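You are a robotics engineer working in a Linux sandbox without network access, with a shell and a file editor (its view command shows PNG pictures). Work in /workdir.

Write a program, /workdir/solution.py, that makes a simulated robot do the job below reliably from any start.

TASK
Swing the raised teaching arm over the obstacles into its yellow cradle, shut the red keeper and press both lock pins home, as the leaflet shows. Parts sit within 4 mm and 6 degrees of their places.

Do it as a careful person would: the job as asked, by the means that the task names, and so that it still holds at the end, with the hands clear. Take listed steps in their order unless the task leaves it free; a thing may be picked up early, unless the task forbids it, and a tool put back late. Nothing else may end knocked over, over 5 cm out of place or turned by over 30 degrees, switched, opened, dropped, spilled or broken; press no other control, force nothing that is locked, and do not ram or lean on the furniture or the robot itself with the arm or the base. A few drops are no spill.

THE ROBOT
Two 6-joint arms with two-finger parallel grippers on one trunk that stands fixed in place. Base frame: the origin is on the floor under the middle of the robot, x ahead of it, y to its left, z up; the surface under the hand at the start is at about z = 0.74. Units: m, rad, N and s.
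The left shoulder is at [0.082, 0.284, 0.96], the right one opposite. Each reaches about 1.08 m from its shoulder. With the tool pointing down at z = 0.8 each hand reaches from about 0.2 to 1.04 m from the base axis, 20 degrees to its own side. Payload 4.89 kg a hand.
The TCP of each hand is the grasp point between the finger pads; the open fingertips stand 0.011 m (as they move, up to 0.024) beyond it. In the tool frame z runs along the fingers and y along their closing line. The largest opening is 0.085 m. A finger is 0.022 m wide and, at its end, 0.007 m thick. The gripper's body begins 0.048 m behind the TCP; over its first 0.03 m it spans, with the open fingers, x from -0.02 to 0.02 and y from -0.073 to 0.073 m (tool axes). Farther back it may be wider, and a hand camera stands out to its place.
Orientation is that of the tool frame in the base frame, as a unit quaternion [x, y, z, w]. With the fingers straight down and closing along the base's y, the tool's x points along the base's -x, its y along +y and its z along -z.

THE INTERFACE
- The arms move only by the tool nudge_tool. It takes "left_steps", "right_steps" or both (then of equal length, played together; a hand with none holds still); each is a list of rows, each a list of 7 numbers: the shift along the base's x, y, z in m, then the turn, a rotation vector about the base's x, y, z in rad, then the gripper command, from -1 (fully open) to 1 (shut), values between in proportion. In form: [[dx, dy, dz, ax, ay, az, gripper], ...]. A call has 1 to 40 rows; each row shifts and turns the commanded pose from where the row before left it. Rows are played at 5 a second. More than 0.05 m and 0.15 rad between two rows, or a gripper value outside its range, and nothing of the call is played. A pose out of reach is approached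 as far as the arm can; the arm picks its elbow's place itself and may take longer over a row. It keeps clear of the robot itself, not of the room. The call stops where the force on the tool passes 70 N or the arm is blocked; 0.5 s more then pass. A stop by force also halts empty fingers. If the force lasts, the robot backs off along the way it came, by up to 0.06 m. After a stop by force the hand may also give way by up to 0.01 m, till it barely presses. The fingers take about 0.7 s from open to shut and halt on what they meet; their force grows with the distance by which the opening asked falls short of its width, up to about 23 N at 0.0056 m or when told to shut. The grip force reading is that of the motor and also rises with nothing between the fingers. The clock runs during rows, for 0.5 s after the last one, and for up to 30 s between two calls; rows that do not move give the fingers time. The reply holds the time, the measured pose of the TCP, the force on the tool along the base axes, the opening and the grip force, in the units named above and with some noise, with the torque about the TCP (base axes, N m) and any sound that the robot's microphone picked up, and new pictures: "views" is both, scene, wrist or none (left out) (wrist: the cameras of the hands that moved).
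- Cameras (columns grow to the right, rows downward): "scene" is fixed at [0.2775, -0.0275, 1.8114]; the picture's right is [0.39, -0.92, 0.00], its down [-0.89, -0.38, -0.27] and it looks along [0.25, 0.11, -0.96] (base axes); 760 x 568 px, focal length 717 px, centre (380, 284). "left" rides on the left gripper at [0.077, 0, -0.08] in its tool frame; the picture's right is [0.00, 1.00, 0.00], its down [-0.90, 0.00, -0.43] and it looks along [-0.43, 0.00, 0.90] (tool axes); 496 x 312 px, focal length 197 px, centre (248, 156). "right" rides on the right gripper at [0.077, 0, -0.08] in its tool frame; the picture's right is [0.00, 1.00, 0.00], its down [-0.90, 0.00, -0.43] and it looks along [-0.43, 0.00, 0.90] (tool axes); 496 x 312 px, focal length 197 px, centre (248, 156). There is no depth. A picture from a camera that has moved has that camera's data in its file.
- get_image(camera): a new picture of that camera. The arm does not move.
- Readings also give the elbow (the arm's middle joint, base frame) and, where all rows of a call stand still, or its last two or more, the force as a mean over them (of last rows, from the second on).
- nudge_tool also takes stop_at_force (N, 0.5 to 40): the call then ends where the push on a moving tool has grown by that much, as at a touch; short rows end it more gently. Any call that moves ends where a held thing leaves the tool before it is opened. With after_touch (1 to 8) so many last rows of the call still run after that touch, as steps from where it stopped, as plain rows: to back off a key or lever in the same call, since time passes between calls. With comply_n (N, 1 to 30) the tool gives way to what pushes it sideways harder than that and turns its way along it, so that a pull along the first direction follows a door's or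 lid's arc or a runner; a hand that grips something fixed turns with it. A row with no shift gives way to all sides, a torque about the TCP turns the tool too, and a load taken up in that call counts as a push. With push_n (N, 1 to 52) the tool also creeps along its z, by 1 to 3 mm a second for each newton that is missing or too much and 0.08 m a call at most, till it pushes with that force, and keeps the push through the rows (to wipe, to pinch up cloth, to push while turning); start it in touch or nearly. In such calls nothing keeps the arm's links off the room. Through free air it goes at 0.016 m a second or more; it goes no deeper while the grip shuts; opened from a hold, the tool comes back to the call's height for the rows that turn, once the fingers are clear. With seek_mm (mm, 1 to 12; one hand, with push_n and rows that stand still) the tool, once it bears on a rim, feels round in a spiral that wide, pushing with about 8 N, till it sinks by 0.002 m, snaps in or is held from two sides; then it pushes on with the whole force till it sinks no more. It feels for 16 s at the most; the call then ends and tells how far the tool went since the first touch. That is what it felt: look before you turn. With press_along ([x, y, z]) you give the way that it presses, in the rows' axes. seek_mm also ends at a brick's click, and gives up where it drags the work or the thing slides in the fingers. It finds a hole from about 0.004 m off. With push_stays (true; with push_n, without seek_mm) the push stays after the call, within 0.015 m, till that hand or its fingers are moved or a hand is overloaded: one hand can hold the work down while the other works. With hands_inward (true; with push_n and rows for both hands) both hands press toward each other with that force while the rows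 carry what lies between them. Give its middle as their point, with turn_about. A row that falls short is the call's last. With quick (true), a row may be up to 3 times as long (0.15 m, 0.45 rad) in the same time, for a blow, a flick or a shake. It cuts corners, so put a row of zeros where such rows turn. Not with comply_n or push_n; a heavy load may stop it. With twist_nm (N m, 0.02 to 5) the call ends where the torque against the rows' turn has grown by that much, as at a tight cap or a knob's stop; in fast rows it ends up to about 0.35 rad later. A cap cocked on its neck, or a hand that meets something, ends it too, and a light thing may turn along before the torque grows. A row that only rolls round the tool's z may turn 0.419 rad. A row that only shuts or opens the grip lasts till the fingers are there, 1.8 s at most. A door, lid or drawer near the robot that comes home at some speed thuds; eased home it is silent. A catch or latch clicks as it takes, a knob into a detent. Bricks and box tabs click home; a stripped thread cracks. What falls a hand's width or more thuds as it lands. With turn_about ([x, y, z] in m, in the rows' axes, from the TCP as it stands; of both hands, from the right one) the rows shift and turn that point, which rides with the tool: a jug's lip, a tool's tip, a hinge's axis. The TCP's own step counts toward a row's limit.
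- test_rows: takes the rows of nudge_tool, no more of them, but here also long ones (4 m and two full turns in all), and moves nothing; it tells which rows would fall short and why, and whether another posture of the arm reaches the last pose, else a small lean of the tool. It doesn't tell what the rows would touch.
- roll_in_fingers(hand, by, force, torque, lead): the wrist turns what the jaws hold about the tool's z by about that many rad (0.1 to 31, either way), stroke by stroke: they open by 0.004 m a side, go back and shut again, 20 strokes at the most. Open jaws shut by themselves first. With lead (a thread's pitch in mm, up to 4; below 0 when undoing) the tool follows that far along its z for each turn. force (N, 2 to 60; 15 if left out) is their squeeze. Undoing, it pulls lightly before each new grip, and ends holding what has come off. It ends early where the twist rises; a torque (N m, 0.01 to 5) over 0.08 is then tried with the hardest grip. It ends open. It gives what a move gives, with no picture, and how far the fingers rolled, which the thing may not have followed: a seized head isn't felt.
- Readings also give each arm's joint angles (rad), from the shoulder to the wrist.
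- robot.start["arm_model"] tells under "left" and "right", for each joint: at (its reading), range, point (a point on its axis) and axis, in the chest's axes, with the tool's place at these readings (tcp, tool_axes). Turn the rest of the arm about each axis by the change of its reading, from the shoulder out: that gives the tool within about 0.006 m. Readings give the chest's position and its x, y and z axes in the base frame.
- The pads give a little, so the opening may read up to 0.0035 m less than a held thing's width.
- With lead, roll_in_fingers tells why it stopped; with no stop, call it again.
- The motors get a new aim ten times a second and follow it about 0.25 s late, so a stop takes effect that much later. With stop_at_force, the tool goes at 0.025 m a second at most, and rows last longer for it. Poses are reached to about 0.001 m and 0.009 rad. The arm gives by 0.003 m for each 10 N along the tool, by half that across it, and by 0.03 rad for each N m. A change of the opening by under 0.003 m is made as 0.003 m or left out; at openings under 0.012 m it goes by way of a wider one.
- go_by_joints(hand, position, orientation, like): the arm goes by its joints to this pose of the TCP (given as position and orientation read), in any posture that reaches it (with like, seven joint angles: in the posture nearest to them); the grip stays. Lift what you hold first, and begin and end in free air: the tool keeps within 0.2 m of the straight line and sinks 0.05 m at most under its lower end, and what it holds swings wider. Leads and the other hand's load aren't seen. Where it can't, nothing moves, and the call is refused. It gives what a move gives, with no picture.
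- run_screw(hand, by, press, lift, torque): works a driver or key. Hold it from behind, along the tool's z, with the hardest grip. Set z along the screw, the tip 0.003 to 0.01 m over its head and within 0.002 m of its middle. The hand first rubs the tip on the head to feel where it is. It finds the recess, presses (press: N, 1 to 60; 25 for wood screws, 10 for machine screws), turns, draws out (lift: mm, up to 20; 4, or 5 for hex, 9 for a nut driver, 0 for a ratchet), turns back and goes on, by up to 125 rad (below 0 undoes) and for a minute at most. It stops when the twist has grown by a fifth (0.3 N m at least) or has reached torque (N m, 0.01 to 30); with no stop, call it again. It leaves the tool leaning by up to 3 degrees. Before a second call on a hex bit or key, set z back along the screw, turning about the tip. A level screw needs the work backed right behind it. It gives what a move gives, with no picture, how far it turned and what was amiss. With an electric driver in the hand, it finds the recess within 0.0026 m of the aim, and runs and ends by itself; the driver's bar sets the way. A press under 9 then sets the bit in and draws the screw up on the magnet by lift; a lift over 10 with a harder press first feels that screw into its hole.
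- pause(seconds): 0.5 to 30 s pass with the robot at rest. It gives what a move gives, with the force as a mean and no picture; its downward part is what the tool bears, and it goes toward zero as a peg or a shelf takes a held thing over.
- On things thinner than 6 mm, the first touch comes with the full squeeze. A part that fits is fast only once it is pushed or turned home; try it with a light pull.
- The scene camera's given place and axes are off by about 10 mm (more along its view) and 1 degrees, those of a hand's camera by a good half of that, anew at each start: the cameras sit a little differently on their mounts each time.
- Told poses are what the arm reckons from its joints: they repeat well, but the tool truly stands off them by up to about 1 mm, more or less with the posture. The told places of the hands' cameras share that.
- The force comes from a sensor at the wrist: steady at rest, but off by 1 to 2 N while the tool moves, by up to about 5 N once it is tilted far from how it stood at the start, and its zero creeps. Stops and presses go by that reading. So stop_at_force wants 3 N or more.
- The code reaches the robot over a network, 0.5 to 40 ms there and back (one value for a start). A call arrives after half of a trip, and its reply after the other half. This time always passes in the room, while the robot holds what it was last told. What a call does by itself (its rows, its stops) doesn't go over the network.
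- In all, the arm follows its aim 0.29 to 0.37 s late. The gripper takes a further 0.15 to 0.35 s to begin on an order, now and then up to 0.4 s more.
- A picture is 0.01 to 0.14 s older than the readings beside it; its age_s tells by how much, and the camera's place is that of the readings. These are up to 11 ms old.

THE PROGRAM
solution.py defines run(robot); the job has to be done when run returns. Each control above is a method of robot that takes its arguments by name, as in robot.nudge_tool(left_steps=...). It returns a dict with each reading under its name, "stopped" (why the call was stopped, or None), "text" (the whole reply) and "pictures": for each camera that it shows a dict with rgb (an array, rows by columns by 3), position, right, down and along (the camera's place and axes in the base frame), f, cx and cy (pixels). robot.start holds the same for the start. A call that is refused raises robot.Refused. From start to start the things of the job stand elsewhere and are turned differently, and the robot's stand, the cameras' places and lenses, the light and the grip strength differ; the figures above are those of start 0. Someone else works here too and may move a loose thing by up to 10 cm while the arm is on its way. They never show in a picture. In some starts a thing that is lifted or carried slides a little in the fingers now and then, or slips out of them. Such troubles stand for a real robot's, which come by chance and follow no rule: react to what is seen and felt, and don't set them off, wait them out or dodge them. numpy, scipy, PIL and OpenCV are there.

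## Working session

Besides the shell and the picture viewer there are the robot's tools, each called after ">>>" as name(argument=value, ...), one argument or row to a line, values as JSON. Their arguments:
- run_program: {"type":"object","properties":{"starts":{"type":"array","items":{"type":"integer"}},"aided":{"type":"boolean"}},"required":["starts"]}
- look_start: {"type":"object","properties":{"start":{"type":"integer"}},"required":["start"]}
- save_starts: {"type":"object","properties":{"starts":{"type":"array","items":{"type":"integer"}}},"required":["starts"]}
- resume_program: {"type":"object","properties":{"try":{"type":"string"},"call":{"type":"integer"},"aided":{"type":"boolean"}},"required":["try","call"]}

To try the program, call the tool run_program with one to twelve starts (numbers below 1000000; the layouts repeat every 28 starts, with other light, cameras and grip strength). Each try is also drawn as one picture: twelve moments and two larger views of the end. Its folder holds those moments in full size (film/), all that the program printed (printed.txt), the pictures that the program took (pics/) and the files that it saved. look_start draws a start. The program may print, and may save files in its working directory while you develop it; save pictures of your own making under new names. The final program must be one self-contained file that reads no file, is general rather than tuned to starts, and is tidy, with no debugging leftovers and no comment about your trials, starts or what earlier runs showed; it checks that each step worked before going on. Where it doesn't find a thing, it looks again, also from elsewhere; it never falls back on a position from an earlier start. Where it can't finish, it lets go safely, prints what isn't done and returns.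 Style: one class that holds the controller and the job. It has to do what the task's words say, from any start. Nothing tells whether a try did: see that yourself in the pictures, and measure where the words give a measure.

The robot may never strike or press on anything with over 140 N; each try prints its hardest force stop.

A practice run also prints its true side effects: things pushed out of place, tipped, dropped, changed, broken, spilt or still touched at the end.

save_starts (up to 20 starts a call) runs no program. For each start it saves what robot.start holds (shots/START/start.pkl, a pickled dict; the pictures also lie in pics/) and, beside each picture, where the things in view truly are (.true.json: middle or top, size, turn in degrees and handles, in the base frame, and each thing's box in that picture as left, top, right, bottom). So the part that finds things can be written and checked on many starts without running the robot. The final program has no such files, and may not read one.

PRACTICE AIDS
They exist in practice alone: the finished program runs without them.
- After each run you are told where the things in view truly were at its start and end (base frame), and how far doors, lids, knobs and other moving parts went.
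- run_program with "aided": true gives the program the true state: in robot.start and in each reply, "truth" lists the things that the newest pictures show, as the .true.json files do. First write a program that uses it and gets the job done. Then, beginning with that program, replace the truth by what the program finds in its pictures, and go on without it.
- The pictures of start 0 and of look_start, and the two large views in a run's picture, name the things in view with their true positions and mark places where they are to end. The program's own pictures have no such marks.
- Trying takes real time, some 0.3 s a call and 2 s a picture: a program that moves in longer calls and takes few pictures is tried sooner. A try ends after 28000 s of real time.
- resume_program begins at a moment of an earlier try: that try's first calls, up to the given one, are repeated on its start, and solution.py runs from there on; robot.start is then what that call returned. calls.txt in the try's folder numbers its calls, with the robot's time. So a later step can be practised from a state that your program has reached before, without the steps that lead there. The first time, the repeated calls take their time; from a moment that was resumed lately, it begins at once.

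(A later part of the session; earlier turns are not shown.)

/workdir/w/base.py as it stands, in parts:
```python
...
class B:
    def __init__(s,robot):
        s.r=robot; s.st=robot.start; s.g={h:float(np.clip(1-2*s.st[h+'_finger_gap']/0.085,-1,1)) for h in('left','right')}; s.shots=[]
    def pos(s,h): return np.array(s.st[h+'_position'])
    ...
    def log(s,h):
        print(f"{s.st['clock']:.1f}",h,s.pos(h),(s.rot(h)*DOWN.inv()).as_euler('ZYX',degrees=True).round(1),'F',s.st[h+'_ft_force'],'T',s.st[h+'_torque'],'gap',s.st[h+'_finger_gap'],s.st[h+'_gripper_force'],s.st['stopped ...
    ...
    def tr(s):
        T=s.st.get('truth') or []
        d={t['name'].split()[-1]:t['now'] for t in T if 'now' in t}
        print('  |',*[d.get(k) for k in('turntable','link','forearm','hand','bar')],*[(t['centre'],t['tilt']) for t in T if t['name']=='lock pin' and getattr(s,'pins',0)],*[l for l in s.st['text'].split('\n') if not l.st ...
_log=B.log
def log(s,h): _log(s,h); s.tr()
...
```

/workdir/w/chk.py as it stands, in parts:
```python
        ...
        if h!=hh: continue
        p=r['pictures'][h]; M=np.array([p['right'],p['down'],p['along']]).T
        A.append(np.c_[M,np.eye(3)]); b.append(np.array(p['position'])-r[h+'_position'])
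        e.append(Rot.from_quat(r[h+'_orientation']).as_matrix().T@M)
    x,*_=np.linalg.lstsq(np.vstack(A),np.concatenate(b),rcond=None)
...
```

View /workdir/w/b.png

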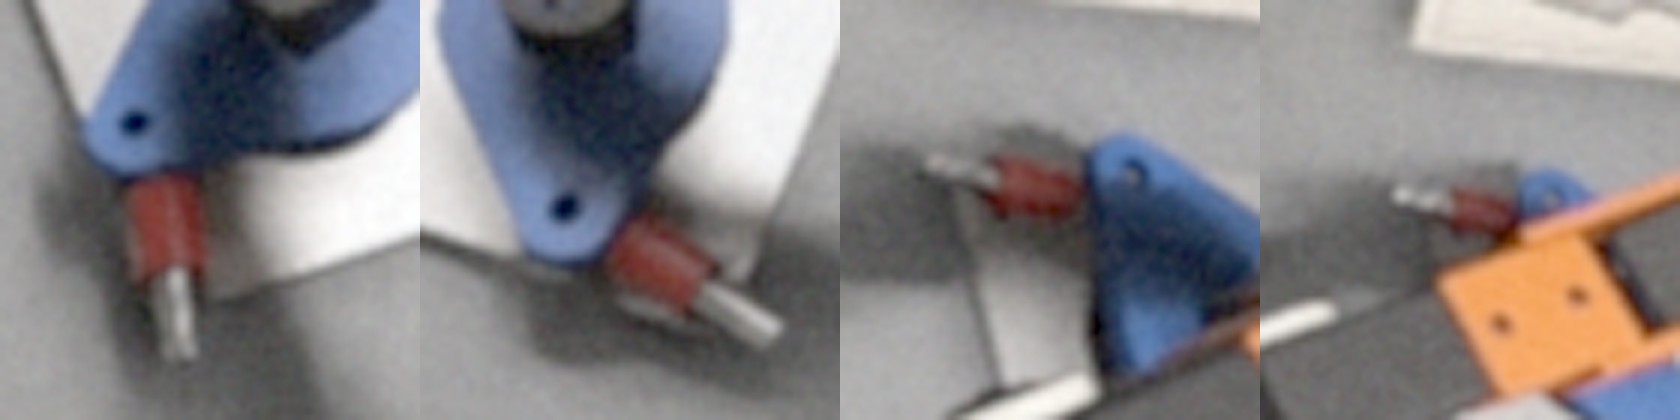

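```bash
cd /workdir; mkdir -p src; cat > src/a_head.py <<'E'
"""Park the teaching arm: swing it into its cradle, shut the keeper, press both pins home.

The fixture is described by convex solids. Fitting their outlines to the wrist pictures
gives its place, its joint angles and the true mounts of the cameras. The same solids
keep the hands off everything while grasps and paths are planned.

Poses are 4 x 4 matrices in the base frame. Lengths are in metres and angles in degrees,
except that the shapes of the solids are written in millimetres.
"""
from functools import lru_cache
from itertools import combinations, product
from types import SimpleNamespace

import cv2
import numpy as np
from numpy.linalg import inv, norm
from scipy.optimize import least_squares
from scipy.spatial import ConvexHull
from scipy.spatial.distance import cdist
from scipy.spatial.transform import Rotation


# ---------------------------------------------------------------- geometry

def shift(x=0.0, y=0.0, z=0.0):
    pose = np.eye(4)
    pose[:3, 3] = x, y, z
    return pose


def turn(axis, degrees):
    """Rotation about the axis "x", "y" or "z"."""
    i, j = {"x": (1, 2), "y": (2, 0), "z": (0, 1)}[axis]
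    cos, sin = np.cos(np.radians(degrees)), np.sin(np.radians(degrees))
    pose = np.eye(4)
    pose[i, i], pose[i, j], pose[j, i], pose[j, j] = cos, -sin, sin, cos
    return pose


def pose_of(position, axes):
    pose = shift(*position)
    pose[:3, :3] = axes[:3, :3]
    return pose


def displaced(pose, step):
    """The pose after a step: a shift and a rotation vector (rad), as in a row of nudge_tool."""
    return pose_of(pose[:3, 3] + step[:3], Rotation.from_rotvec(step[3:]).as_matrix() @ pose[:3, :3])


def step_between(start, goal):
    spin = Rotation.from_matrix(goal[:3, :3] @ start[:3, :3].T).as_rotvec()
    return np.r_[goal[:3, 3] - start[:3, 3], spin]


def place(pose, points):
    return np.asarray(points) @ pose[:3, :3].T + pose[:3, 3]


def unit(vectors):
    return vectors / np.maximum(norm(vectors, axis=-1, keepdims=True), 1e-9)


def box(xs, ys, zs, bevel=0.0):
    corners = np.array(list(product(xs, ys, zs)), float)
    inward = np.sign(corners.mean(0) - corners) * bevel
    return np.vstack([corners + inward * (1 - axis) for axis in np.eye(3)])


def disc(x, y, radius, zs, sides=28):
    angles = np.linspace(0, 2 * np.pi, sides, endpoint=False)
    return np.array([(x + radius * np.cos(a), y + radius * np.sin(a), z) for a in angles for z in zs])


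def solid(link, colour, *clouds):
    """The convex hull of some points (mm) in the frame of a link."""
    hull = ConvexHull(np.vstack(clouds) / 1000)
    points = hull.points[hull.vertices]
    centre = (points.min(0) + points.max(0)) / 2
    return SimpleNamespace(link=link, colour=colour, points=points, centre=centre,
                           radius=norm(points - centre, axis=1).max(),
                           planes=np.unique(hull.equations.round(6), axis=0))


def cheeks(link, colour, length):
    """The two side plates by which a link of the teaching arm hangs on its hinge."""
    return [solid(link, colour, disc(0, 0, 14, ys)[:, [0, 2, 1]], box((0, length), ys, (-12, 12)))
            for ys in ((15.5, 19), (-19, -15.5))]


def skin(part, spacing):
    """Points spread over the edges and faces of a solid."""
    points = []
    for a, b, c in part.points[ConvexHull(part.points).simplices]:
        n = int(max(norm(b - a), norm(c - a), norm(c - b)) / spacing) + 1
        weights = np.array([(n - i - j, i, j) for i in range(n + 1) for j in range(n + 1 - i)]) / n
        points.append(weights @ [a, b, c])
    points = np.vstack(points)
    _, keep = np.unique((points / spacing).round(), axis=0, return_index=True)
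    return np.vstack([part.points, points[keep]])


@lru_cache(maxsize=None)
def gripper_solids(gap_mm):
    """The hand in its tool frame: two fingers, two linkages, palm, body, camera and its stalk."""
    half = gap_mm / 2
    tip = np.sqrt(57.5 ** 2 - (half - 5.7) ** 2) - 33
    finger = [(half, tip), (half + 7, tip), (half + 13, tip - 38), (half, tip - 38)]
    linkage = [(half + 2, tip - 38), (half + 30, tip - 45), (63 + half / 4, -58 - half / 2),
               (63 + half / 4, -92), (8, -92)]
    fingers = [solid("tool", "dark", [(x, side * y, z) for x in (-width, width) for y, z in profile])
               for profile, width in ((finger, 11), (linkage, 19.5)) for side in (-1, 1)]
    return fingers + [solid("tool", "dark", box((-20, 20), (-40, 40), (-78, -48))),
                      solid("tool", "dark", disc(0, 0, 42, (-150, -78), 12)),
                      solid("tool", "camera", box((60, 104), (-18, 18), (-114, -70))),
                      solid("tool", "camera", box((35, 80), (-8, 8), (-150, -105)))]


@lru_cache(maxsize=None)
def gripper_cloud(gap_mm):
    """Points on the hand, each with the margin that it should keep from other things."""
    clouds = []
    for index, part in enumerate(gripper_solids(gap_mm)):
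        spacing, margin = ((0.005, 0.0), (0.009, 0.002), (0.013, 0.004))[min(index // 2, 2)]
        points = skin(part, spacing)
        clouds.append(np.c_[points, np.full(len(points), margin)])
    return np.vstack(clouds)


def pin_solids(link):
    """A lock pin. Its frame is in the middle of the head, with z away from the shank."""
    return [solid(link, "red", disc(0, 0, 9, (-11.5, 9.5)), disc(0, 0, 8.1, (-12.5, 11.6)),
                  disc(0, 0, 6, (12.5,))),
            solid(link, "steel", disc(0, 0, 4, (-33.5, -12.5), 16))]


def sample(image, pixels):
    """Interpolated values of an image at an array of (column, row); zero outside it."""
    flat = pixels.reshape(-1, 2).astype(np.float32)
    grid = np.pad(flat, ((0, -len(flat) % 1024 or 1024), (0, 0))).reshape(-1, 1024, 2)
    values = cv2.remap(image, grid, None, cv2.INTER_LINEAR)
    return values.reshape(-1, *image.shape[2:])[:len(flat)].reshape(pixels.shape[:-1] + image.shape[2:])


# ---------------------------------------------------------------- the things of the job

# The plate's frame is on the table under the turntable's axis; the cradle lies along its -y.
FIXTURE = [
    solid("plate", "grey", box((-80, 60), (-60, 60), (0, 8))),
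    solid("plate", "grey", box((-30, 30), (-195, -60), (0, 8))),
    solid("plate", "grey", box((-50, 62), (-275, -195), (0, 8))),
    solid("plate", "dark", disc(0, 0, 38, (8, 27))),
    solid("plate", "yellow", disc(-56, 0, 11, (8, 25))),
    solid("plate", "yellow", box((-34, 47), (-242.5, -213.5), (8, 59), 0.3)),
    solid("plate", "yellow", box((-34, -11), (-242.5, -213.5), (58, 83), 0.3)),
    solid("plate", "yellow", box((11, 47), (-242.5, -213.5), (58, 83), 0.3)),
    solid("turntable", "blue", disc(0, 0, 40, (27, 35), 48), disc(-56, 0, 12, (27, 35))),
    solid("turntable", "dark", box((-15, 15), (-14, 14), (35, 83))),
    *cheeks("upper", "white", 45),
    solid("upper", "white", box((32, 71), (-15, 15), (-12, 12))),
    solid("upper", "dark", box((71, 122), (-15, 15), (-12, 12))),
    *cheeks("forearm", "orange", 45),
    solid("forearm", "orange", box((32, 71), (-15.5, 15.5), (-12, 12), 0.5)),
    solid("forearm", "dark", box((71, 122), (-15, 15), (-12, 12))),
    *cheeks("hand", "white", 45),
    solid("hand", "white", box((30, 46), (-15.5, 15.5), (-12, 12))),
    solid("hand", "yellow", box((45, 84), (-10, 10), (-11, 11), 1)),
    solid("hand", "dark", box((83, 101), (-20, 20), (-12, 12), 1)),
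    *[solid("hand", "white", box((101,), (5 * s, 18 * s), (-9, 9)), box((136,), (8 * s, 12 * s), (-6, 6)))
      for s in (-1, 1)],
    solid("keeper", "red", disc(-58, 0, 10, (84, 92)), disc(33, 0, 10, (84, 92))),
    solid("keeper", "dark", disc(33, 0, 4, (92, 105), 12)),
    solid("keeper", "dark", disc(33, 0, 9, (105, 119), 16)),
]
FIXTURE_LINKS = ("plate", "turntable", "forearm", "hand", "keeper")
TURNTABLE, SHOULDER, ELBOW, WRIST, KEEPER = range(5)    # every joint is at 0 when parked
RAISED = (-160.0, 16.0, 28.0, -42.0, 90.0)              # the leaflet's first picture
HOLES = {"turntable": (-0.056, 0.0, 0.035), "keeper": (-0.022, -0.228, 0.092)}

PIN_RADIUS = 0.009
PIN_TOP = 0.0125        # from the middle of the head
PIN_TIP = 0.0335
PIN_SHANK = 0.021

# The leaflet's frame is under the middle of its lower edge; it leans back along x.
LEAFLET_HALF_WIDTH, LEAFLET_LENGTH, LEAFLET_SLOPE = 0.21, 0.30, 62.0
LEAFLET = solid("leaflet", "white", box((-6, 198), (-216, 216), (0,)), box((138, 150), (-216, 216), (271,)))

# Things that stand about: colour, radius and height of the part that shows it, whole shape.
BYSTANDERS = {
    "cylinder": ("green", 0.026, 0.070, [disc(0, 0, 31, (0, 73), 16)]),
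    "cone": ("orange", 0.022, 0.035, [disc(0, 0, 42, (0, 6), 16), disc(0, 0, 12, (108,), 16)]),
    "pillar": ("wood", 0.028, 0.085, [disc(0, 0, 37, (0, 88), 16)]),
    "tape": ("blue", 0.050, 0.025, [disc(0, 0, 56, (0, 26), 16)]),
    "holder": ("dark", 0.024, 0.027, [disc(0, 0, 26, (0, 27), 16)]),
    "other holder": ("dark", 0.024, 0.027, [disc(0, 0, 26, (0, 27), 16)]),
}

# Middle and half width of the hue, least saturation.
COLOURS = {"red": (0, 12, 0.42), "orange": (23, 12, 0.45), "wood": (36, 10, 0.28), "yellow": (51, 13, 0.42),
           "green": (130, 30, 0.28), "blue": (217, 20, 0.42)}

# ---------------------------------------------------------------- the robot

SIDES = {"left": 1, "right": -1}
TABLE = 0.74
DOWN = turn("y", 180)   # fingers straight down, camera toward the robot
NOMINAL_MOUNT = pose_of((0.077, 0, -0.08), turn("y", -25.48) @ turn("z", 90))
FINGERTIP = 0.0244      # beyond the TCP, with the fingers nearly shut
OPEN = 0.085
E
cat > src/b_see.py <<'E'


class ParkTeachingArm:
    """Controller and job. One hand works at a time (self.hand) while the other waits aside."""

    def __init__(self, robot):
        self.robot = robot
        self.readings = robot.start
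        self.hand = "left"
        self.aim = {hand: self.tool(hand) for hand in SIDES}
        self.gap = {hand: OPEN for hand in SIDES}
        self.mount = {hand: NOMINAL_MOUNT for hand in SIDES}
        self.plate = {}         # the fixture's pose as each arm reckons it
        self.joints = np.array(RAISED)
        self.things = {}        # name: pose and solids of everything but the fixture
        self.held = None        # pose of the held pin in the tool frame
        self.blocked = []       # grasps on the way to which the hand met something

    def tool(self, hand=None):
        hand = hand or self.hand
        axes = Rotation.from_quat(self.readings[hand + "_orientation"]).as_matrix()
        return pose_of(self.readings[hand + "_position"], axes)

    # ------------------------------------------------------------ the model of the scene

    def frames(self, joints=None):
        angles = self.joints if joints is None else joints
        plate = self.plate[self.hand]
        turntable = plate @ turn("z", angles[TURNTABLE])
        upper = turntable @ shift(z=0.07) @ turn("z", -90) @ turn("y", -42 - angles[SHOULDER])
        forearm = upper @ shift(0.11) @ turn("y", 84 - angles[ELBOW])
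        return {"plate": plate, "turntable": turntable, "upper": upper, "forearm": forearm,
                "hand": forearm @ shift(0.11) @ turn("y", -42 - angles[WRIST]),
                "keeper": plate @ shift(0.036, -0.228) @ turn("z", angles[KEEPER]),
                **{name: thing.pose for name, thing in self.things.items()}}

    def scene(self, joints=None, without=()):
        """All solids, each with the pose of its link."""
        frames = self.frames(joints)
        parts = FIXTURE + [part for thing in self.things.values() for part in thing.solids]
        return [(part, frames[part.link]) for part in parts if part.link not in without]

    def table(self):
        return self.plate[self.hand][2, 3]

    def put_pin(self, name, pose):
        self.things[name] = SimpleNamespace(pose=pose, solids=pin_solids(name))

    def loose_pins(self):
        return [name for name in self.things if name.startswith("loose")]

    @staticmethod
    def first_hits(scene, origin, rays):
        """For each ray, the distance to the first solid on it and that solid's colour."""
        nearest = np.full(len(rays), np.inf)
        colours = np.full(len(rays), "", dtype=object)
        for part, frame in scene:
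            start, along = (origin - frame[:3, 3]) @ frame[:3, :3], rays @ frame[:3, :3]
            to_centre = part.centre - start
            near = np.flatnonzero(to_centre @ to_centre - (along @ to_centre) ** 2 < part.radius ** 2)
            if len(near) == 0:
                continue
            slopes = along[near] @ part.planes[:, :3].T + 1e-12
            crossings = -(part.planes[:, :3] @ start + part.planes[:, 3]) / slopes
            enter = np.where(slopes < 0, crossings, -np.inf).max(1)
            leave = np.where(slopes > 0, crossings, np.inf).min(1)
            hit = (0 < enter) & (enter < leave) & (enter < nearest[near])
            nearest[near[hit]], colours[near[hit]] = enter[hit], part.colour
        return nearest, colours

    def in_sight(self, scene, origin, points):
        offsets = np.atleast_2d(points) - origin
        return self.first_hits(scene, origin, unit(offsets))[0] > norm(offsets, axis=1)

    # ------------------------------------------------------------ pictures

    def look(self):
        """A picture from the working hand, at rest."""
        self.readings = self.robot.pause(seconds=0.5)
        return self.make_view(self.robot.get_image(camera=self.hand)["pictures"][self.hand], self.hand)

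    def make_view(self, picture, hand):
        """A picture with its pose and, for each colour, a map of where that shows (0 to 1)."""
        rgb = cv2.GaussianBlur(np.asarray(picture["rgb"], np.float32) / 255, (0, 0), 0.6)
        _, saturation, value = cv2.split(cv2.cvtColor(rgb, cv2.COLOR_RGB2HSV))
        greys = rgb[(saturation < 0.33) & (value > 0.15) & (value < 0.9)]
        if len(greys) > 1000:
            rgb = rgb / np.median(greys / greys.mean(1, keepdims=True), axis=0)
        hue, saturation, value = cv2.split(cv2.cvtColor(rgb, cv2.COLOR_RGB2HSV))
        above_noise = np.clip((saturation * value - 0.025) / 0.025, 0, 1)
        shows = {name: np.clip((width - abs((hue - middle + 180) % 360 - 180)) / 4 + 0.5, 0, 1)
                 * np.clip((saturation - least) / 0.16 + 0.5, 0, 1) * above_noise
                 for name, (middle, width, least) in COLOURS.items()}
        around = cv2.morphologyEx(value, cv2.MORPH_CLOSE, np.ones((61, 61), np.uint8))
        shows["dark"] = np.clip((0.8 - value / (around + 0.01)) / 0.25, 0, 1) * (saturation < 0.4)
        axes = Rotation.from_matrix(np.array([picture[k] for k in ("right", "down", "along")]).T).as_matrix()
        tool = pose_of(self.readings[hand + "_position"], axes @ NOMINAL_MOUNT[:3, :3].T)
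        fingers = gripper_solids(round(1000 * self.readings[hand + "_finger_gap"]))
        return SimpleNamespace(hand=hand, tool=tool, rgb=rgb, shows=shows, light=np.log(rgb.mean(2) + 0.02),
                               focal=picture["f"], middle=np.array([picture["cx"], picture["cy"]]) - 0.5,
                               gripper=[(part, tool) for part in fingers if part.colour != "camera"])

    def camera(self, view):
        return view.tool @ self.mount[view.hand]

    def project(self, view, points):
        camera = self.camera(view)
        local = (points - camera[:3, 3]) @ camera[:3, :3]
        pixels = view.middle + view.focal * local[..., :2] / np.maximum(local[..., 2:], 0.005)
        return np.clip(pixels, -9000, 9000)

    def rays(self, view, pixels):
        local = np.c_[(pixels - view.middle) / view.focal, np.ones(len(pixels))]
        return unit(local) @ self.camera(view)[:3, :3].T

    def uncovered(self, view, scene, border=2):
        """A map of the pixels that none of these solids covers."""
        mask = np.ones(view.light.shape, np.uint8)
        for part, frame in scene:
            pixels = self.project(view, place(frame, part.points))
            cv2.fillConvexPoly(mask, cv2.convexHull(pixels.round().astype(np.int32)), 0)
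        return cv2.erode(mask, np.ones((2 * border + 1,) * 2, np.uint8)).astype(np.float32)

    # ------------------------------------------------------------ fitting the model to pictures

    def outline(self, view, part, frame, scene):
        """Points of a solid's outline that should show against another colour, with their normals."""
        camera = self.camera(view)
        corners = place(frame, part.points)
        if ((corners - camera[:3, 3]) @ camera[:3, 2]).min() < 0.02:
            return np.empty((0, 3)), np.empty((0, 2))
        pixels = self.project(view, corners)
        ring = ConvexHull(pixels).vertices
        sides = pixels[np.roll(ring, -1)] - pixels[ring]
        run = np.r_[0, np.cumsum(norm(sides, axis=1))]
        stations = np.arange(0.5, run[-1], 2.5)
        side = np.searchsorted(run, stations) - 1
        share = ((stations - run[side]) / (run[side + 1] - run[side]))[:, None]
        points = (1 - share) * part.points[ring][side] + share * part.points[np.roll(ring, -1)][side]
        normals = unit(sides[side, ::-1] * (1, -1))
        pixels = self.project(view, place(frame, points))
        distance = norm(place(frame, points) - camera[:3, 3], axis=1)
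        probes = np.vstack([pixels + offset * normals for offset in (-1.5, 0.7, 2.5)])
        depth, colour = (a.reshape(3, -1) for a in self.first_hits(scene, camera[:3, 3], self.rays(view, probes)))
        shown = ((colour[0] == part.colour) & (colour[1:] != part.colour).all(0)
                 & (depth[1:] > distance - 0.004).all(0) & (abs(pixels - view.middle) < view.middle - 5).all(1))
        return points[shown], normals[shown]

    @staticmethod
    def find_edges(view, colour, pixels, normals, reach):
        """Where, along each normal and within reach, the colour ends, and whether it does."""
        offsets = np.arange(-reach - 4, reach + 4.1, 0.5)
        probes = pixels[:, None] + offsets[:, None] * normals[:, None]
        probes = np.clip(probes, 0, np.array(view.light.shape[::-1]) - 1)
        kernel = np.array([[1, 1, 1, 1, 0, -1, -1, -1, -1]], np.float32) / 4
        drop = cv2.filter2D(sample(view.shows[colour], probes), -1, kernel) * (abs(offsets) <= reach)
        best = (drop - 0.2 * abs(offsets) / reach).argmax(1)
        slope = norm(np.gradient(sample(view.rgb, probes), axis=1), axis=2)
        peak = (slope * (abs(offsets - offsets[best][:, None]) <= 1.5)).argmax(1)
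        weights = slope ** 3 * (abs(offsets - offsets[peak][:, None]) <= 1.5) + 1e-15
        edge = weights @ offsets / weights.sum(1)
        return pixels + edge[:, None] * normals, drop[np.arange(len(best)), best] > 0.45

    def fit(self, views, links, update, spread, reaches=(6, 3, 2)):
        """Adjust the model till the outlines of the links lie on the edges in the pictures.

        update(change) writes a change of the parameters into the model; spread is the change to
        be expected of each. Returns the share of the outline that lies on an edge in the end.
        """
        spread = np.array(spread, float)
        scaled = np.zeros(len(spread))

        def misfits(x, matches):
            update(x * spread)
            frames = self.frames()
            return np.concatenate([np.empty(0)] + [
                ((self.project(view, place(frames[link], points)) - edges) * normals).sum(1)
                for view, link, points, edges, normals in matches])

        def cost(x, matches, soft):
            misfit = misfits(x, matches)
            return np.r_[np.sign(misfit) * soft * np.sqrt(np.log1p((misfit / soft) ** 2)), x]

        for reach in reaches:
            update(scaled * spread)
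            scene, matches, expected = self.scene(), [], 0
            for view, (part, frame) in product(views, scene):
                if part.link in links and part.colour in COLOURS:
                    points, normals = self.outline(view, part, frame, scene + view.gripper)
                    if len(points):
                        pixels = self.project(view, place(frame, points))
                        edges, found = self.find_edges(view, part.colour, pixels, normals, reach)
                        matches.append((view, part.link, points[found], edges[found], normals[found]))
                        expected += len(points)
            scaled = least_squares(cost, scaled, args=(matches, reach / 3), method="lm", ftol=1e-4).x
        return (abs(misfits(scaled, matches)) < 1.2).sum() / max(expected, 12)

    def fit_fixture(self, views, place_by=0.0, yaw_by=0.0, joints_by=0.0, mount_by=0.0,
                    links=FIXTURE_LINKS, reaches=(6, 3, 2)):
        """Fit the fixture's place, yaw and joints and the camera's mount, each by about so much."""
        plate, joints, mount = self.plate[self.hand], self.joints, self.mount[self.hand]

        def update(change):
            self.plate[self.hand] = shift(*change[:3]) @ plate @ turn("z", change[3])
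            self.joints = joints + change[4:9]
            self.mount[self.hand] = displaced(mount, change[9:])

        spread = np.r_[place_by, place_by, min(place_by, 0.0002), yaw_by, np.broadcast_to(joints_by, 5),
                       [mount_by] * 3, [2 * mount_by] * 3]
        return self.fit(views, links, update, spread, reaches)

    # ------------------------------------------------------------ finding things

    def votes(self, views, colour, points):
        """In how many of the views each point shows the colour."""
        return sum(sample(view.shows[colour], self.project(view, points)) for view in views)

    def spot_fixture(self, views):
        """Roughly place the fixture: a blue disc with the yellow cradle and the keeper at their distance."""
        grid = np.array(list(product(np.arange(0.25, 1.1, 0.008), np.arange(-0.8, 0.8, 0.008), [TABLE])))
        blue = self.votes(views, "blue", grid[:, None] + disc(0, 0, 28, (33,), 10) / 1000).mean(1)
        likely = np.argsort(-blue)[:250]
        yaws = [turn("z", yaw) for yaw in range(0, 360, 2)]
        marks = {"yellow": box((-22, 0, 25), (-234, -222), (30, 55)), "red": box((36,), (-228,), (88,))}
        score = blue[likely, None]
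        for colour, points in marks.items():
            turned = np.array([place(yaw, np.unique(points, axis=0) / 1000) for yaw in yaws])
            seen = self.votes(views, colour, grid[likely, None, None] + turned).mean(2)
            score = score * (seen if colour == "yellow" else 1 + seen)
        where, which = np.unravel_index(score.argmax(), score.shape)
        if score[where, which] < 0.15:
            return False
        self.plate = {hand: shift(*grid[likely[where]]) @ yaws[which] for hand in SIDES}
        self.spot_joint(views, TURNTABLE, range(-180, 20, 2))
        self.spot_joint(views, KEEPER, range(0, 100, 3))
        return True

    def spot_joint(self, views, joint, angles):
        """Set a joint to the angle at which the coloured links cover most of their colour."""
        def cover(angle):
            self.joints[joint] = angle
            return sum(self.votes(views, part.colour, place(frame, (part.points + part.centre) / 2)).mean()
                       for part, frame in self.scene() if part.link in FIXTURE_LINKS and part.colour in COLOURS)

        scores = np.array([cover(angle) for angle in angles])
        self.joints[joint] = np.median(np.array(angles)[scores >= scores.max() - 0.1 * np.ptp(scores)])

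    def spot_leaflet(self, views):
        """Find the leaflet as a bright leaning rectangle, from coarse to fine."""
        plate = self.plate[self.hand]
        across, up = np.linspace(-0.95, 0.95, 12) * LEAFLET_HALF_WIDTH, np.linspace(0.05, 0.9, 7) * LEAFLET_LENGTH
        rim = np.array([(0, y, 0, -1, 0, 0) for y in across] + [(LEAFLET_LENGTH, y, 0, 1, 0, 0) for y in across[::3]]
                       + [(x, side * LEAFLET_HALF_WIDTH, 0, 0, side, 0) for x in up for side in (-1, 1)])
        free = [self.uncovered(view, self.scene(without=self.things) + view.gripper) for view in views]
        best, spans = np.array([0.2, -0.05, 0.0]), np.array([0.2, 0.5, 48.0])
        for pace, yaw_pace in ((0.02, 6), (0.008, 2), (0.003, 0.7)):
            xs, ys, yaws = (middle + np.arange(-span, span * 1.001, step)
                            for middle, span, step in zip(best, spans, (pace, pace, yaw_pace)))
            feet = np.array(list(product(xs, ys, [0.0])))
            scores = np.zeros((len(yaws), len(feet)))
            for row, yaw in zip(scores, yaws):
                board = turn("z", yaw) @ turn("y", -LEAFLET_SLOPE)
                pairs = np.array([place(board, rim[:, :3] + s * (0.6 * pace + 0.002) * rim[:, 3:]) for s in (-1, 1)])
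                points = place(plate, feet[:, None, None] + pairs)
                for view, mask in zip(views, free):
                    pixels = self.project(view, points)
                    contrast = -np.diff(sample(view.light, pixels), axis=1)[:, 0]
                    row += (np.clip(contrast, -0.4, 0.4) * (sample(mask, pixels).min(1) > 0.99)).sum(1)
            which, where = np.unravel_index(scores.argmax(), scores.shape)
            best, spans = np.r_[feet[where, :2], yaws[which]], 2 * np.array([pace, pace, yaw_pace])
        if scores.max() > 5:
            pose = plate @ shift(*best[:2]) @ turn("z", best[2])
            self.things["leaflet"] = SimpleNamespace(pose=pose, solids=[LEAFLET])
        return scores.max() > 5

    def spot_bystanders(self, views):
        """Find the obstacles, the holders and the tape as upright patches of their colour and size."""
        plate = self.plate[self.hand]
        grid = place(plate, list(product(np.arange(-0.33, 0.42, 0.007), np.arange(-0.65, 0.55, 0.007), [0.0])))
        in_front = self.scene(without=[name for name in self.things if name != "leaflet"])
        free = [self.uncovered(view, in_front + view.gripper) for view in views]
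        vacant = np.ones(len(grid), bool)
        for name, (colour, radius, height, shape) in BYSTANDERS.items():
            inner = np.vstack([disc(0, 0, 0.8 * radius, (height,), 6), [(0, 0, 0.5 * height), (0, 0, 0)]])
            score, count = np.zeros(len(grid)), np.full(len(grid), 1.0)
            for view, mask in zip(views, free):
                away = unit((grid - self.camera(view)[:3, 3]) * (1, 1, 0)) * 1.4 * radius
                aside = np.cross(away, (0, 0, 1))
                outer = np.stack([aside + (0, 0, height), (0, 0, height) - aside, away + (0, 0, height), -away], 1)
                inside = self.project(view, grid[:, None] + inner)
                outside = sample(view.shows[colour], self.project(view, grid[:, None] + outer))
                weight = sample(mask, inside).min(1)
                score += weight * sample(view.shows[colour], inside).mean(1) * (1 - outside.mean(1))
                count += weight
            score *= vacant / count
            self.debug = getattr(self, "debug", {}); self.debug[name] = score.max()
            if score.max() > 0.35:
                peak = norm(grid - grid[score.argmax()], axis=1) < radius
                foot = np.average(grid[peak], axis=0, weights=np.maximum(score[peak] - 0.75 * score.max(), 0))
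                self.things[name] = SimpleNamespace(pose=shift(*foot), solids=[solid(name, colour, *shape)])
                vacant &= norm(grid - foot, axis=1) > radius + 0.025

    def red_rays(self, view):
        """Rays to the red patches that have the size of a pin's head and belong to nothing else."""
        reddish = [(part, frame) for part, frame in self.scene(without=self.loose_pins())
                   if part.colour in ("red", "orange")]
        mask = (view.shows["red"] * self.uncovered(view, reddish) > 0.5).astype(np.uint8)
        mask = cv2.morphologyEx(mask, cv2.MORPH_CLOSE, np.ones((3, 3), np.uint8))
        mask = cv2.morphologyEx(mask, cv2.MORPH_OPEN, np.ones((3, 3), np.uint8))
        _, _, stats, middles = cv2.connectedComponentsWithStats(mask)
        camera, rays = self.camera(view), self.rays(view, middles[1:])
        distance = (camera[2, 3] - self.table() - 0.02) / np.maximum(-rays[:, 2], 0.01)
        area = stats[1:, cv2.CC_STAT_AREA] * (distance / view.focal) ** 2 * (rays @ camera[:3, 2]) ** 3
        return rays[(area > 70e-6) & (area < 1100e-6) & (distance < 0.8)]

    def spot_pin_heads(self, views):
        """Places where the rays to red patches meet, the best attested first."""
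        scene = self.scene(without=self.loose_pins() + list(BYSTANDERS))
        sights = [(index, self.camera(view)[:3, 3], ray)
                  for index, view in enumerate(views) for ray in self.red_rays(view)]
        if not sights:
            return []
        owners, origins, rays = (np.array(column) for column in zip(*sights))
        across = np.eye(3) - rays[:, :, None] * rays[:, None]

        def meeting(chosen):
            level = np.diag([0, 0, 1e-3])
            return np.linalg.solve(across[chosen].sum(0) + level, np.einsum("nij,nj->i", across[chosen], origins[chosen])
                                   + level @ (0, 0, self.table() + PIN_TIP))

        def passing(point):
            return norm(np.einsum("nij,nj->ni", across, point - origins), axis=1) < 0.008

        groups = [[i] for i in range(len(rays))] + [[i, j] for i, j in combinations(range(len(rays)), 2)
                                                    if owners[i] != owners[j]]
        groups = {tuple(np.flatnonzero(near)) for group in groups if (near := passing(meeting(group)))[group].all()}
        points = {group: meeting(list(group)) for group in groups}
        points = {group: point for group, point in points.items() if -0.002 < point[2] - self.table() < 0.12}
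        if not points:
            return []
        spots = np.array(list(points.values()))
        score = np.zeros(len(spots))
        for index, view in enumerate(views):
            pixels = self.project(view, spots)
            due = self.in_sight(scene + view.gripper, self.camera(view)[:3, 3], spots)
            due &= (abs(pixels - view.middle) < view.middle).all(1)
            seen = np.array([index in owners[list(group)] for group in points])
            score += due * np.where(seen, 1.0, -0.5 * (sample(view.shows["red"], pixels) < 0.3))
        heads, used = [], set()
        for index in np.argsort(-score):
            group = list(points)[index]
            if score[index] > 0.4 and used.isdisjoint(group) and all(norm(spots[index] - h) > 0.017 for h in heads):
                heads.append(spots[index])
                used.update(group)
                self.debug[len(heads)] = score[index]
        return heads
E
cat > w/off.py <<'E'
import pickle,numpy as np,cv2,sys,time,glob
from types import SimpleNamespace
np.set_printoptions(precision=2,suppress=True,linewidth=200)
exec(''.join(open(f).read() for f in sorted(glob.glob('src/[a-y]_*.py'))))
def load(s):
    st,D=pickle.load(open(f'runs/007_start{s}/data.pkl','rb'))
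    J=ParkTeachingArm(SimpleNamespace(start=st)); V={'left':[],'right':[]}
    def tcp(p):
        M=np.array([p['right'],p['down'],p['along']]).T; return np.array(p['position'])-M@NOMINAL_MOUNT[:3,:3].T@NOMINAL_MOUNT[:3,3]
    off={h:tcp(st['pictures'][h])-st[h+'_position'] for h in V}
    for h in V: V[h].append(J.make_view(st['pictures'][h],h))
    for h,r in D:
        if h=='scene': continue
        p=r['pictures'][h]; J.readings={h+'_position':tcp(p)-off[h],h+'_finger_gap':0.085}; V[h].append(J.make_view(p,h))
    J.readings=st
    T=st['truth']; P=np.array([t for t in T if 'upper' in t['name']][0]['pivot'])-[0,0,0.07]
    return J,V,P,T,off
def draw(J,v,k=2,links=None):
    im=cv2.resize((np.clip(v.rgb,0,1)**0.75*255).astype(np.uint8),None,fx=k,fy=k,interpolation=cv2.INTER_CUBIC)
    J.hand=v.hand; sc=J.scene()+v.gripper
    for part,fr in sc:
        pts,n=J.outline(v,part,fr,sc)
        for p in J.project(v,place(fr,pts)): cv2.circle(im,tuple((((p+.5)*k-.5)*16).round().astype(int)),12,(0,255,0) if part.colour in COLOURS else (255,0,255),-1,cv2.LINE_AA,4)
    return im[::-1,::-1,::-1]
def sheet(ims,cols,name='w/a.png'):
    ims=list(ims)+[ims[0]*0]*(-len(ims)%cols); cv2.imwrite(name,np.vstack([np.hstack(ims[i:i+cols]) for i in range(0,len(ims),cols)]))
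def calib(J,V):
    assert J.spot_fixture(V['left'][:2]+V['right'][:2])
    c=J.plate['left'][:3,3].copy(),J.joints.copy(); Q={}
    for h in V:
        J.hand=h; n=3 if h=='left' else 4
        vs=V[h][:n]
        J.fit_fixture(vs,0.02,3,(4,1,1,1,6),0.006,reaches=(10,6,3))
        for i in (1,0,2,3):
            vs=vs+[V[h][n+i]]; J.fit_fixture(vs,0.01,2,2,0.006,reaches=(8,4))
        Q[h]=J.fit_fixture(vs,0.01,2,2,0.006,reaches=(3,2))
    return c,Q
E
cat > w/t1.py <<'E'
exec(open('w/off.py').read())
for s in map(int,sys.argv[1:]):
    J,V,P,T,off=load(s); t=time.time()
    c,Q=calib(J,V); print(s,'coarse',(c[0]-P)*1000,c[1],round(time.time()-t,1),'joints',J.joints-RAISED)
    for h in V:
        print('  ',h,round(Q[h],2),(J.plate[h][:3,3]-P)*1000,round(np.degrees(J.plate[h][1,0]),2),'mount',step_between(NOMINAL_MOUNT,J.mount[h])*1000,'off',off[h]*1000)
    pickle.dump((J.plate,J.mount,J.joints),open(f'w/cal{s}.pkl','wb'))
sheet([draw(J,v) for v in V['right'][4:8]],2)
E
python3 w/t1.py 1 4 7 12 17 20 23 26
```

```text
1 coarse [8. 6. 0.] [-160.   16.   28.  -42.   87.] 3.5 joints [ 0.52 -0.13  1.09 -1.36  0.45]
   left 0.72 [ 0.26 -0.12  0.27] -0.09 mount [-3.38 -4.68  5.22  7.03  5.16  9.72] off [-0.14  0.92  0.35]
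   right 0.7 [ 0.32 -0.32  0.51] 0.0 mount [ 2.8   0.48 -6.36 -0.13  4.71 -6.27] off [-0.78 -1.02 -0.78]
4 coarse [0. 4. 0.] [-158.   16.   28.  -42.   90.] 3.3 joints [ 0.47 -0.09  0.45 -1.83 -0.03]
   left 0.75 [ 1.02 -0.86  0.37] 0.01 mount [-5.16  1.65  1.72 -4.42  6.53 -0.68] off [-0.67 -0.02  0.24]
   right 0.73 [ 0.14 -0.49  0.26] 0.02 mount [  6.62   3.84  -6.37   4.38 -13.83  -6.19] off [ 1.26 -0.16 -0.73]
7 coarse [8. 4. 0.] [-153.   16.   28.  -42.   90.] 3.2 joints [ 1.3  -0.2   2.87  0.83  0.01]
   left 0.73 [ 0.99 -0.39  0.45] 0.01 mount [-4.59  8.02  9.33 -6.28  4.77  8.93] off [ 0.08 -1.09  0.47]
   right 0.69 [ 0.63 -0.24  0.43] 0.05 mount [-3.87 -1.88  2.47 13.53 12.71  3.6 ] off [ 1.39  0.91 -0.73]
12 coarse [-4.  2.  0.] [-171.   16.   28.  -42.   84.] 3.2 joints [ 1.03 -0.04  1.67  3.49  0.2 ]
   left 0.74 [ 0.46 -0.41  0.55] 0.02 mount [-0.05 -0.23  3.94 11.04  4.21 -2.28] off [0.34 0.86 0.04]
   right 0.73 [0.4  0.01 0.48] -0.0 mount [ 4.94 -3.78 -9.21  9.56  4.5   5.35] off [-1.39  0.04 -1.29]
17 coarse [0. 6. 0.] [-157.    16.    28.   -42.    91.5] 3.3 joints [ 0.79 -0.18  1.22 -0.97  0.02]
   left 0.68 [ 0.13 -0.56  0.68] 0.04 mount [-3.43 -2.52  2.89 -0.67  2.89 -0.65] off [-0.58  0.09  0.12]
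   right 0.74 [0.51 0.07 0.5 ] 0.01 mount [0.37 3.79 6.66 1.67 6.42 3.31] off [ 0.63 -1.03 -0.56]
20 coarse [10. -2.  0.] [-153.   16.   28.  -42.   93.] 3.1 joints [ 0.96  0.65  0.95  2.47 -0.1 ]
   left 0.7 [ 0.39 -0.45  0.55] 0.09 mount [ 0.77 -0.48  7.33 -1.24 -2.74 -5.86] off [0.83 0.33 0.22]
   right 0.72 [0.47 0.44 0.47] -0.01 mount [ 0.6  -3.83 -9.3  -8.28 18.32  4.11] off [-0.73  0.98 -0.93]
23 coarse [ -6. -10.   0.] [-169.   16.   28.  -42.   78.] 3.3 joints [0.83 0.   0.72 1.84 0.56]
   left 0.71 [0.12 0.28 0.39] 0.15 mount [-1.36  1.    6.04  3.37  3.93 -7.63] off [0.22 0.21 0.32]
   right 0.69 [0.6  0.31 0.55] 0.02 mount [-3.6   3.96  0.05  3.13  6.89  4.4 ] off [-1.23 -0.11 -0.73]
26 coarse [-2.  6.  0.] [-162.   16.   28.  -42.   87.] 3.2 joints [ 1.22 -0.35  1.65  1.3   0.23]
   left 0.73 [0.02 0.86 0.32] 0.19 mount [ 0.13  7.06 -1.95 -4.11  3.96 -2.08] off [-0.76  0.29 -0.05]
   right 0.71 [0.35 0.94 0.72] 0.05 mount [-2.72 -3.48 11.88  3.79  5.82 -0.78] off [ 0.03 -1.29 -0.77]
```

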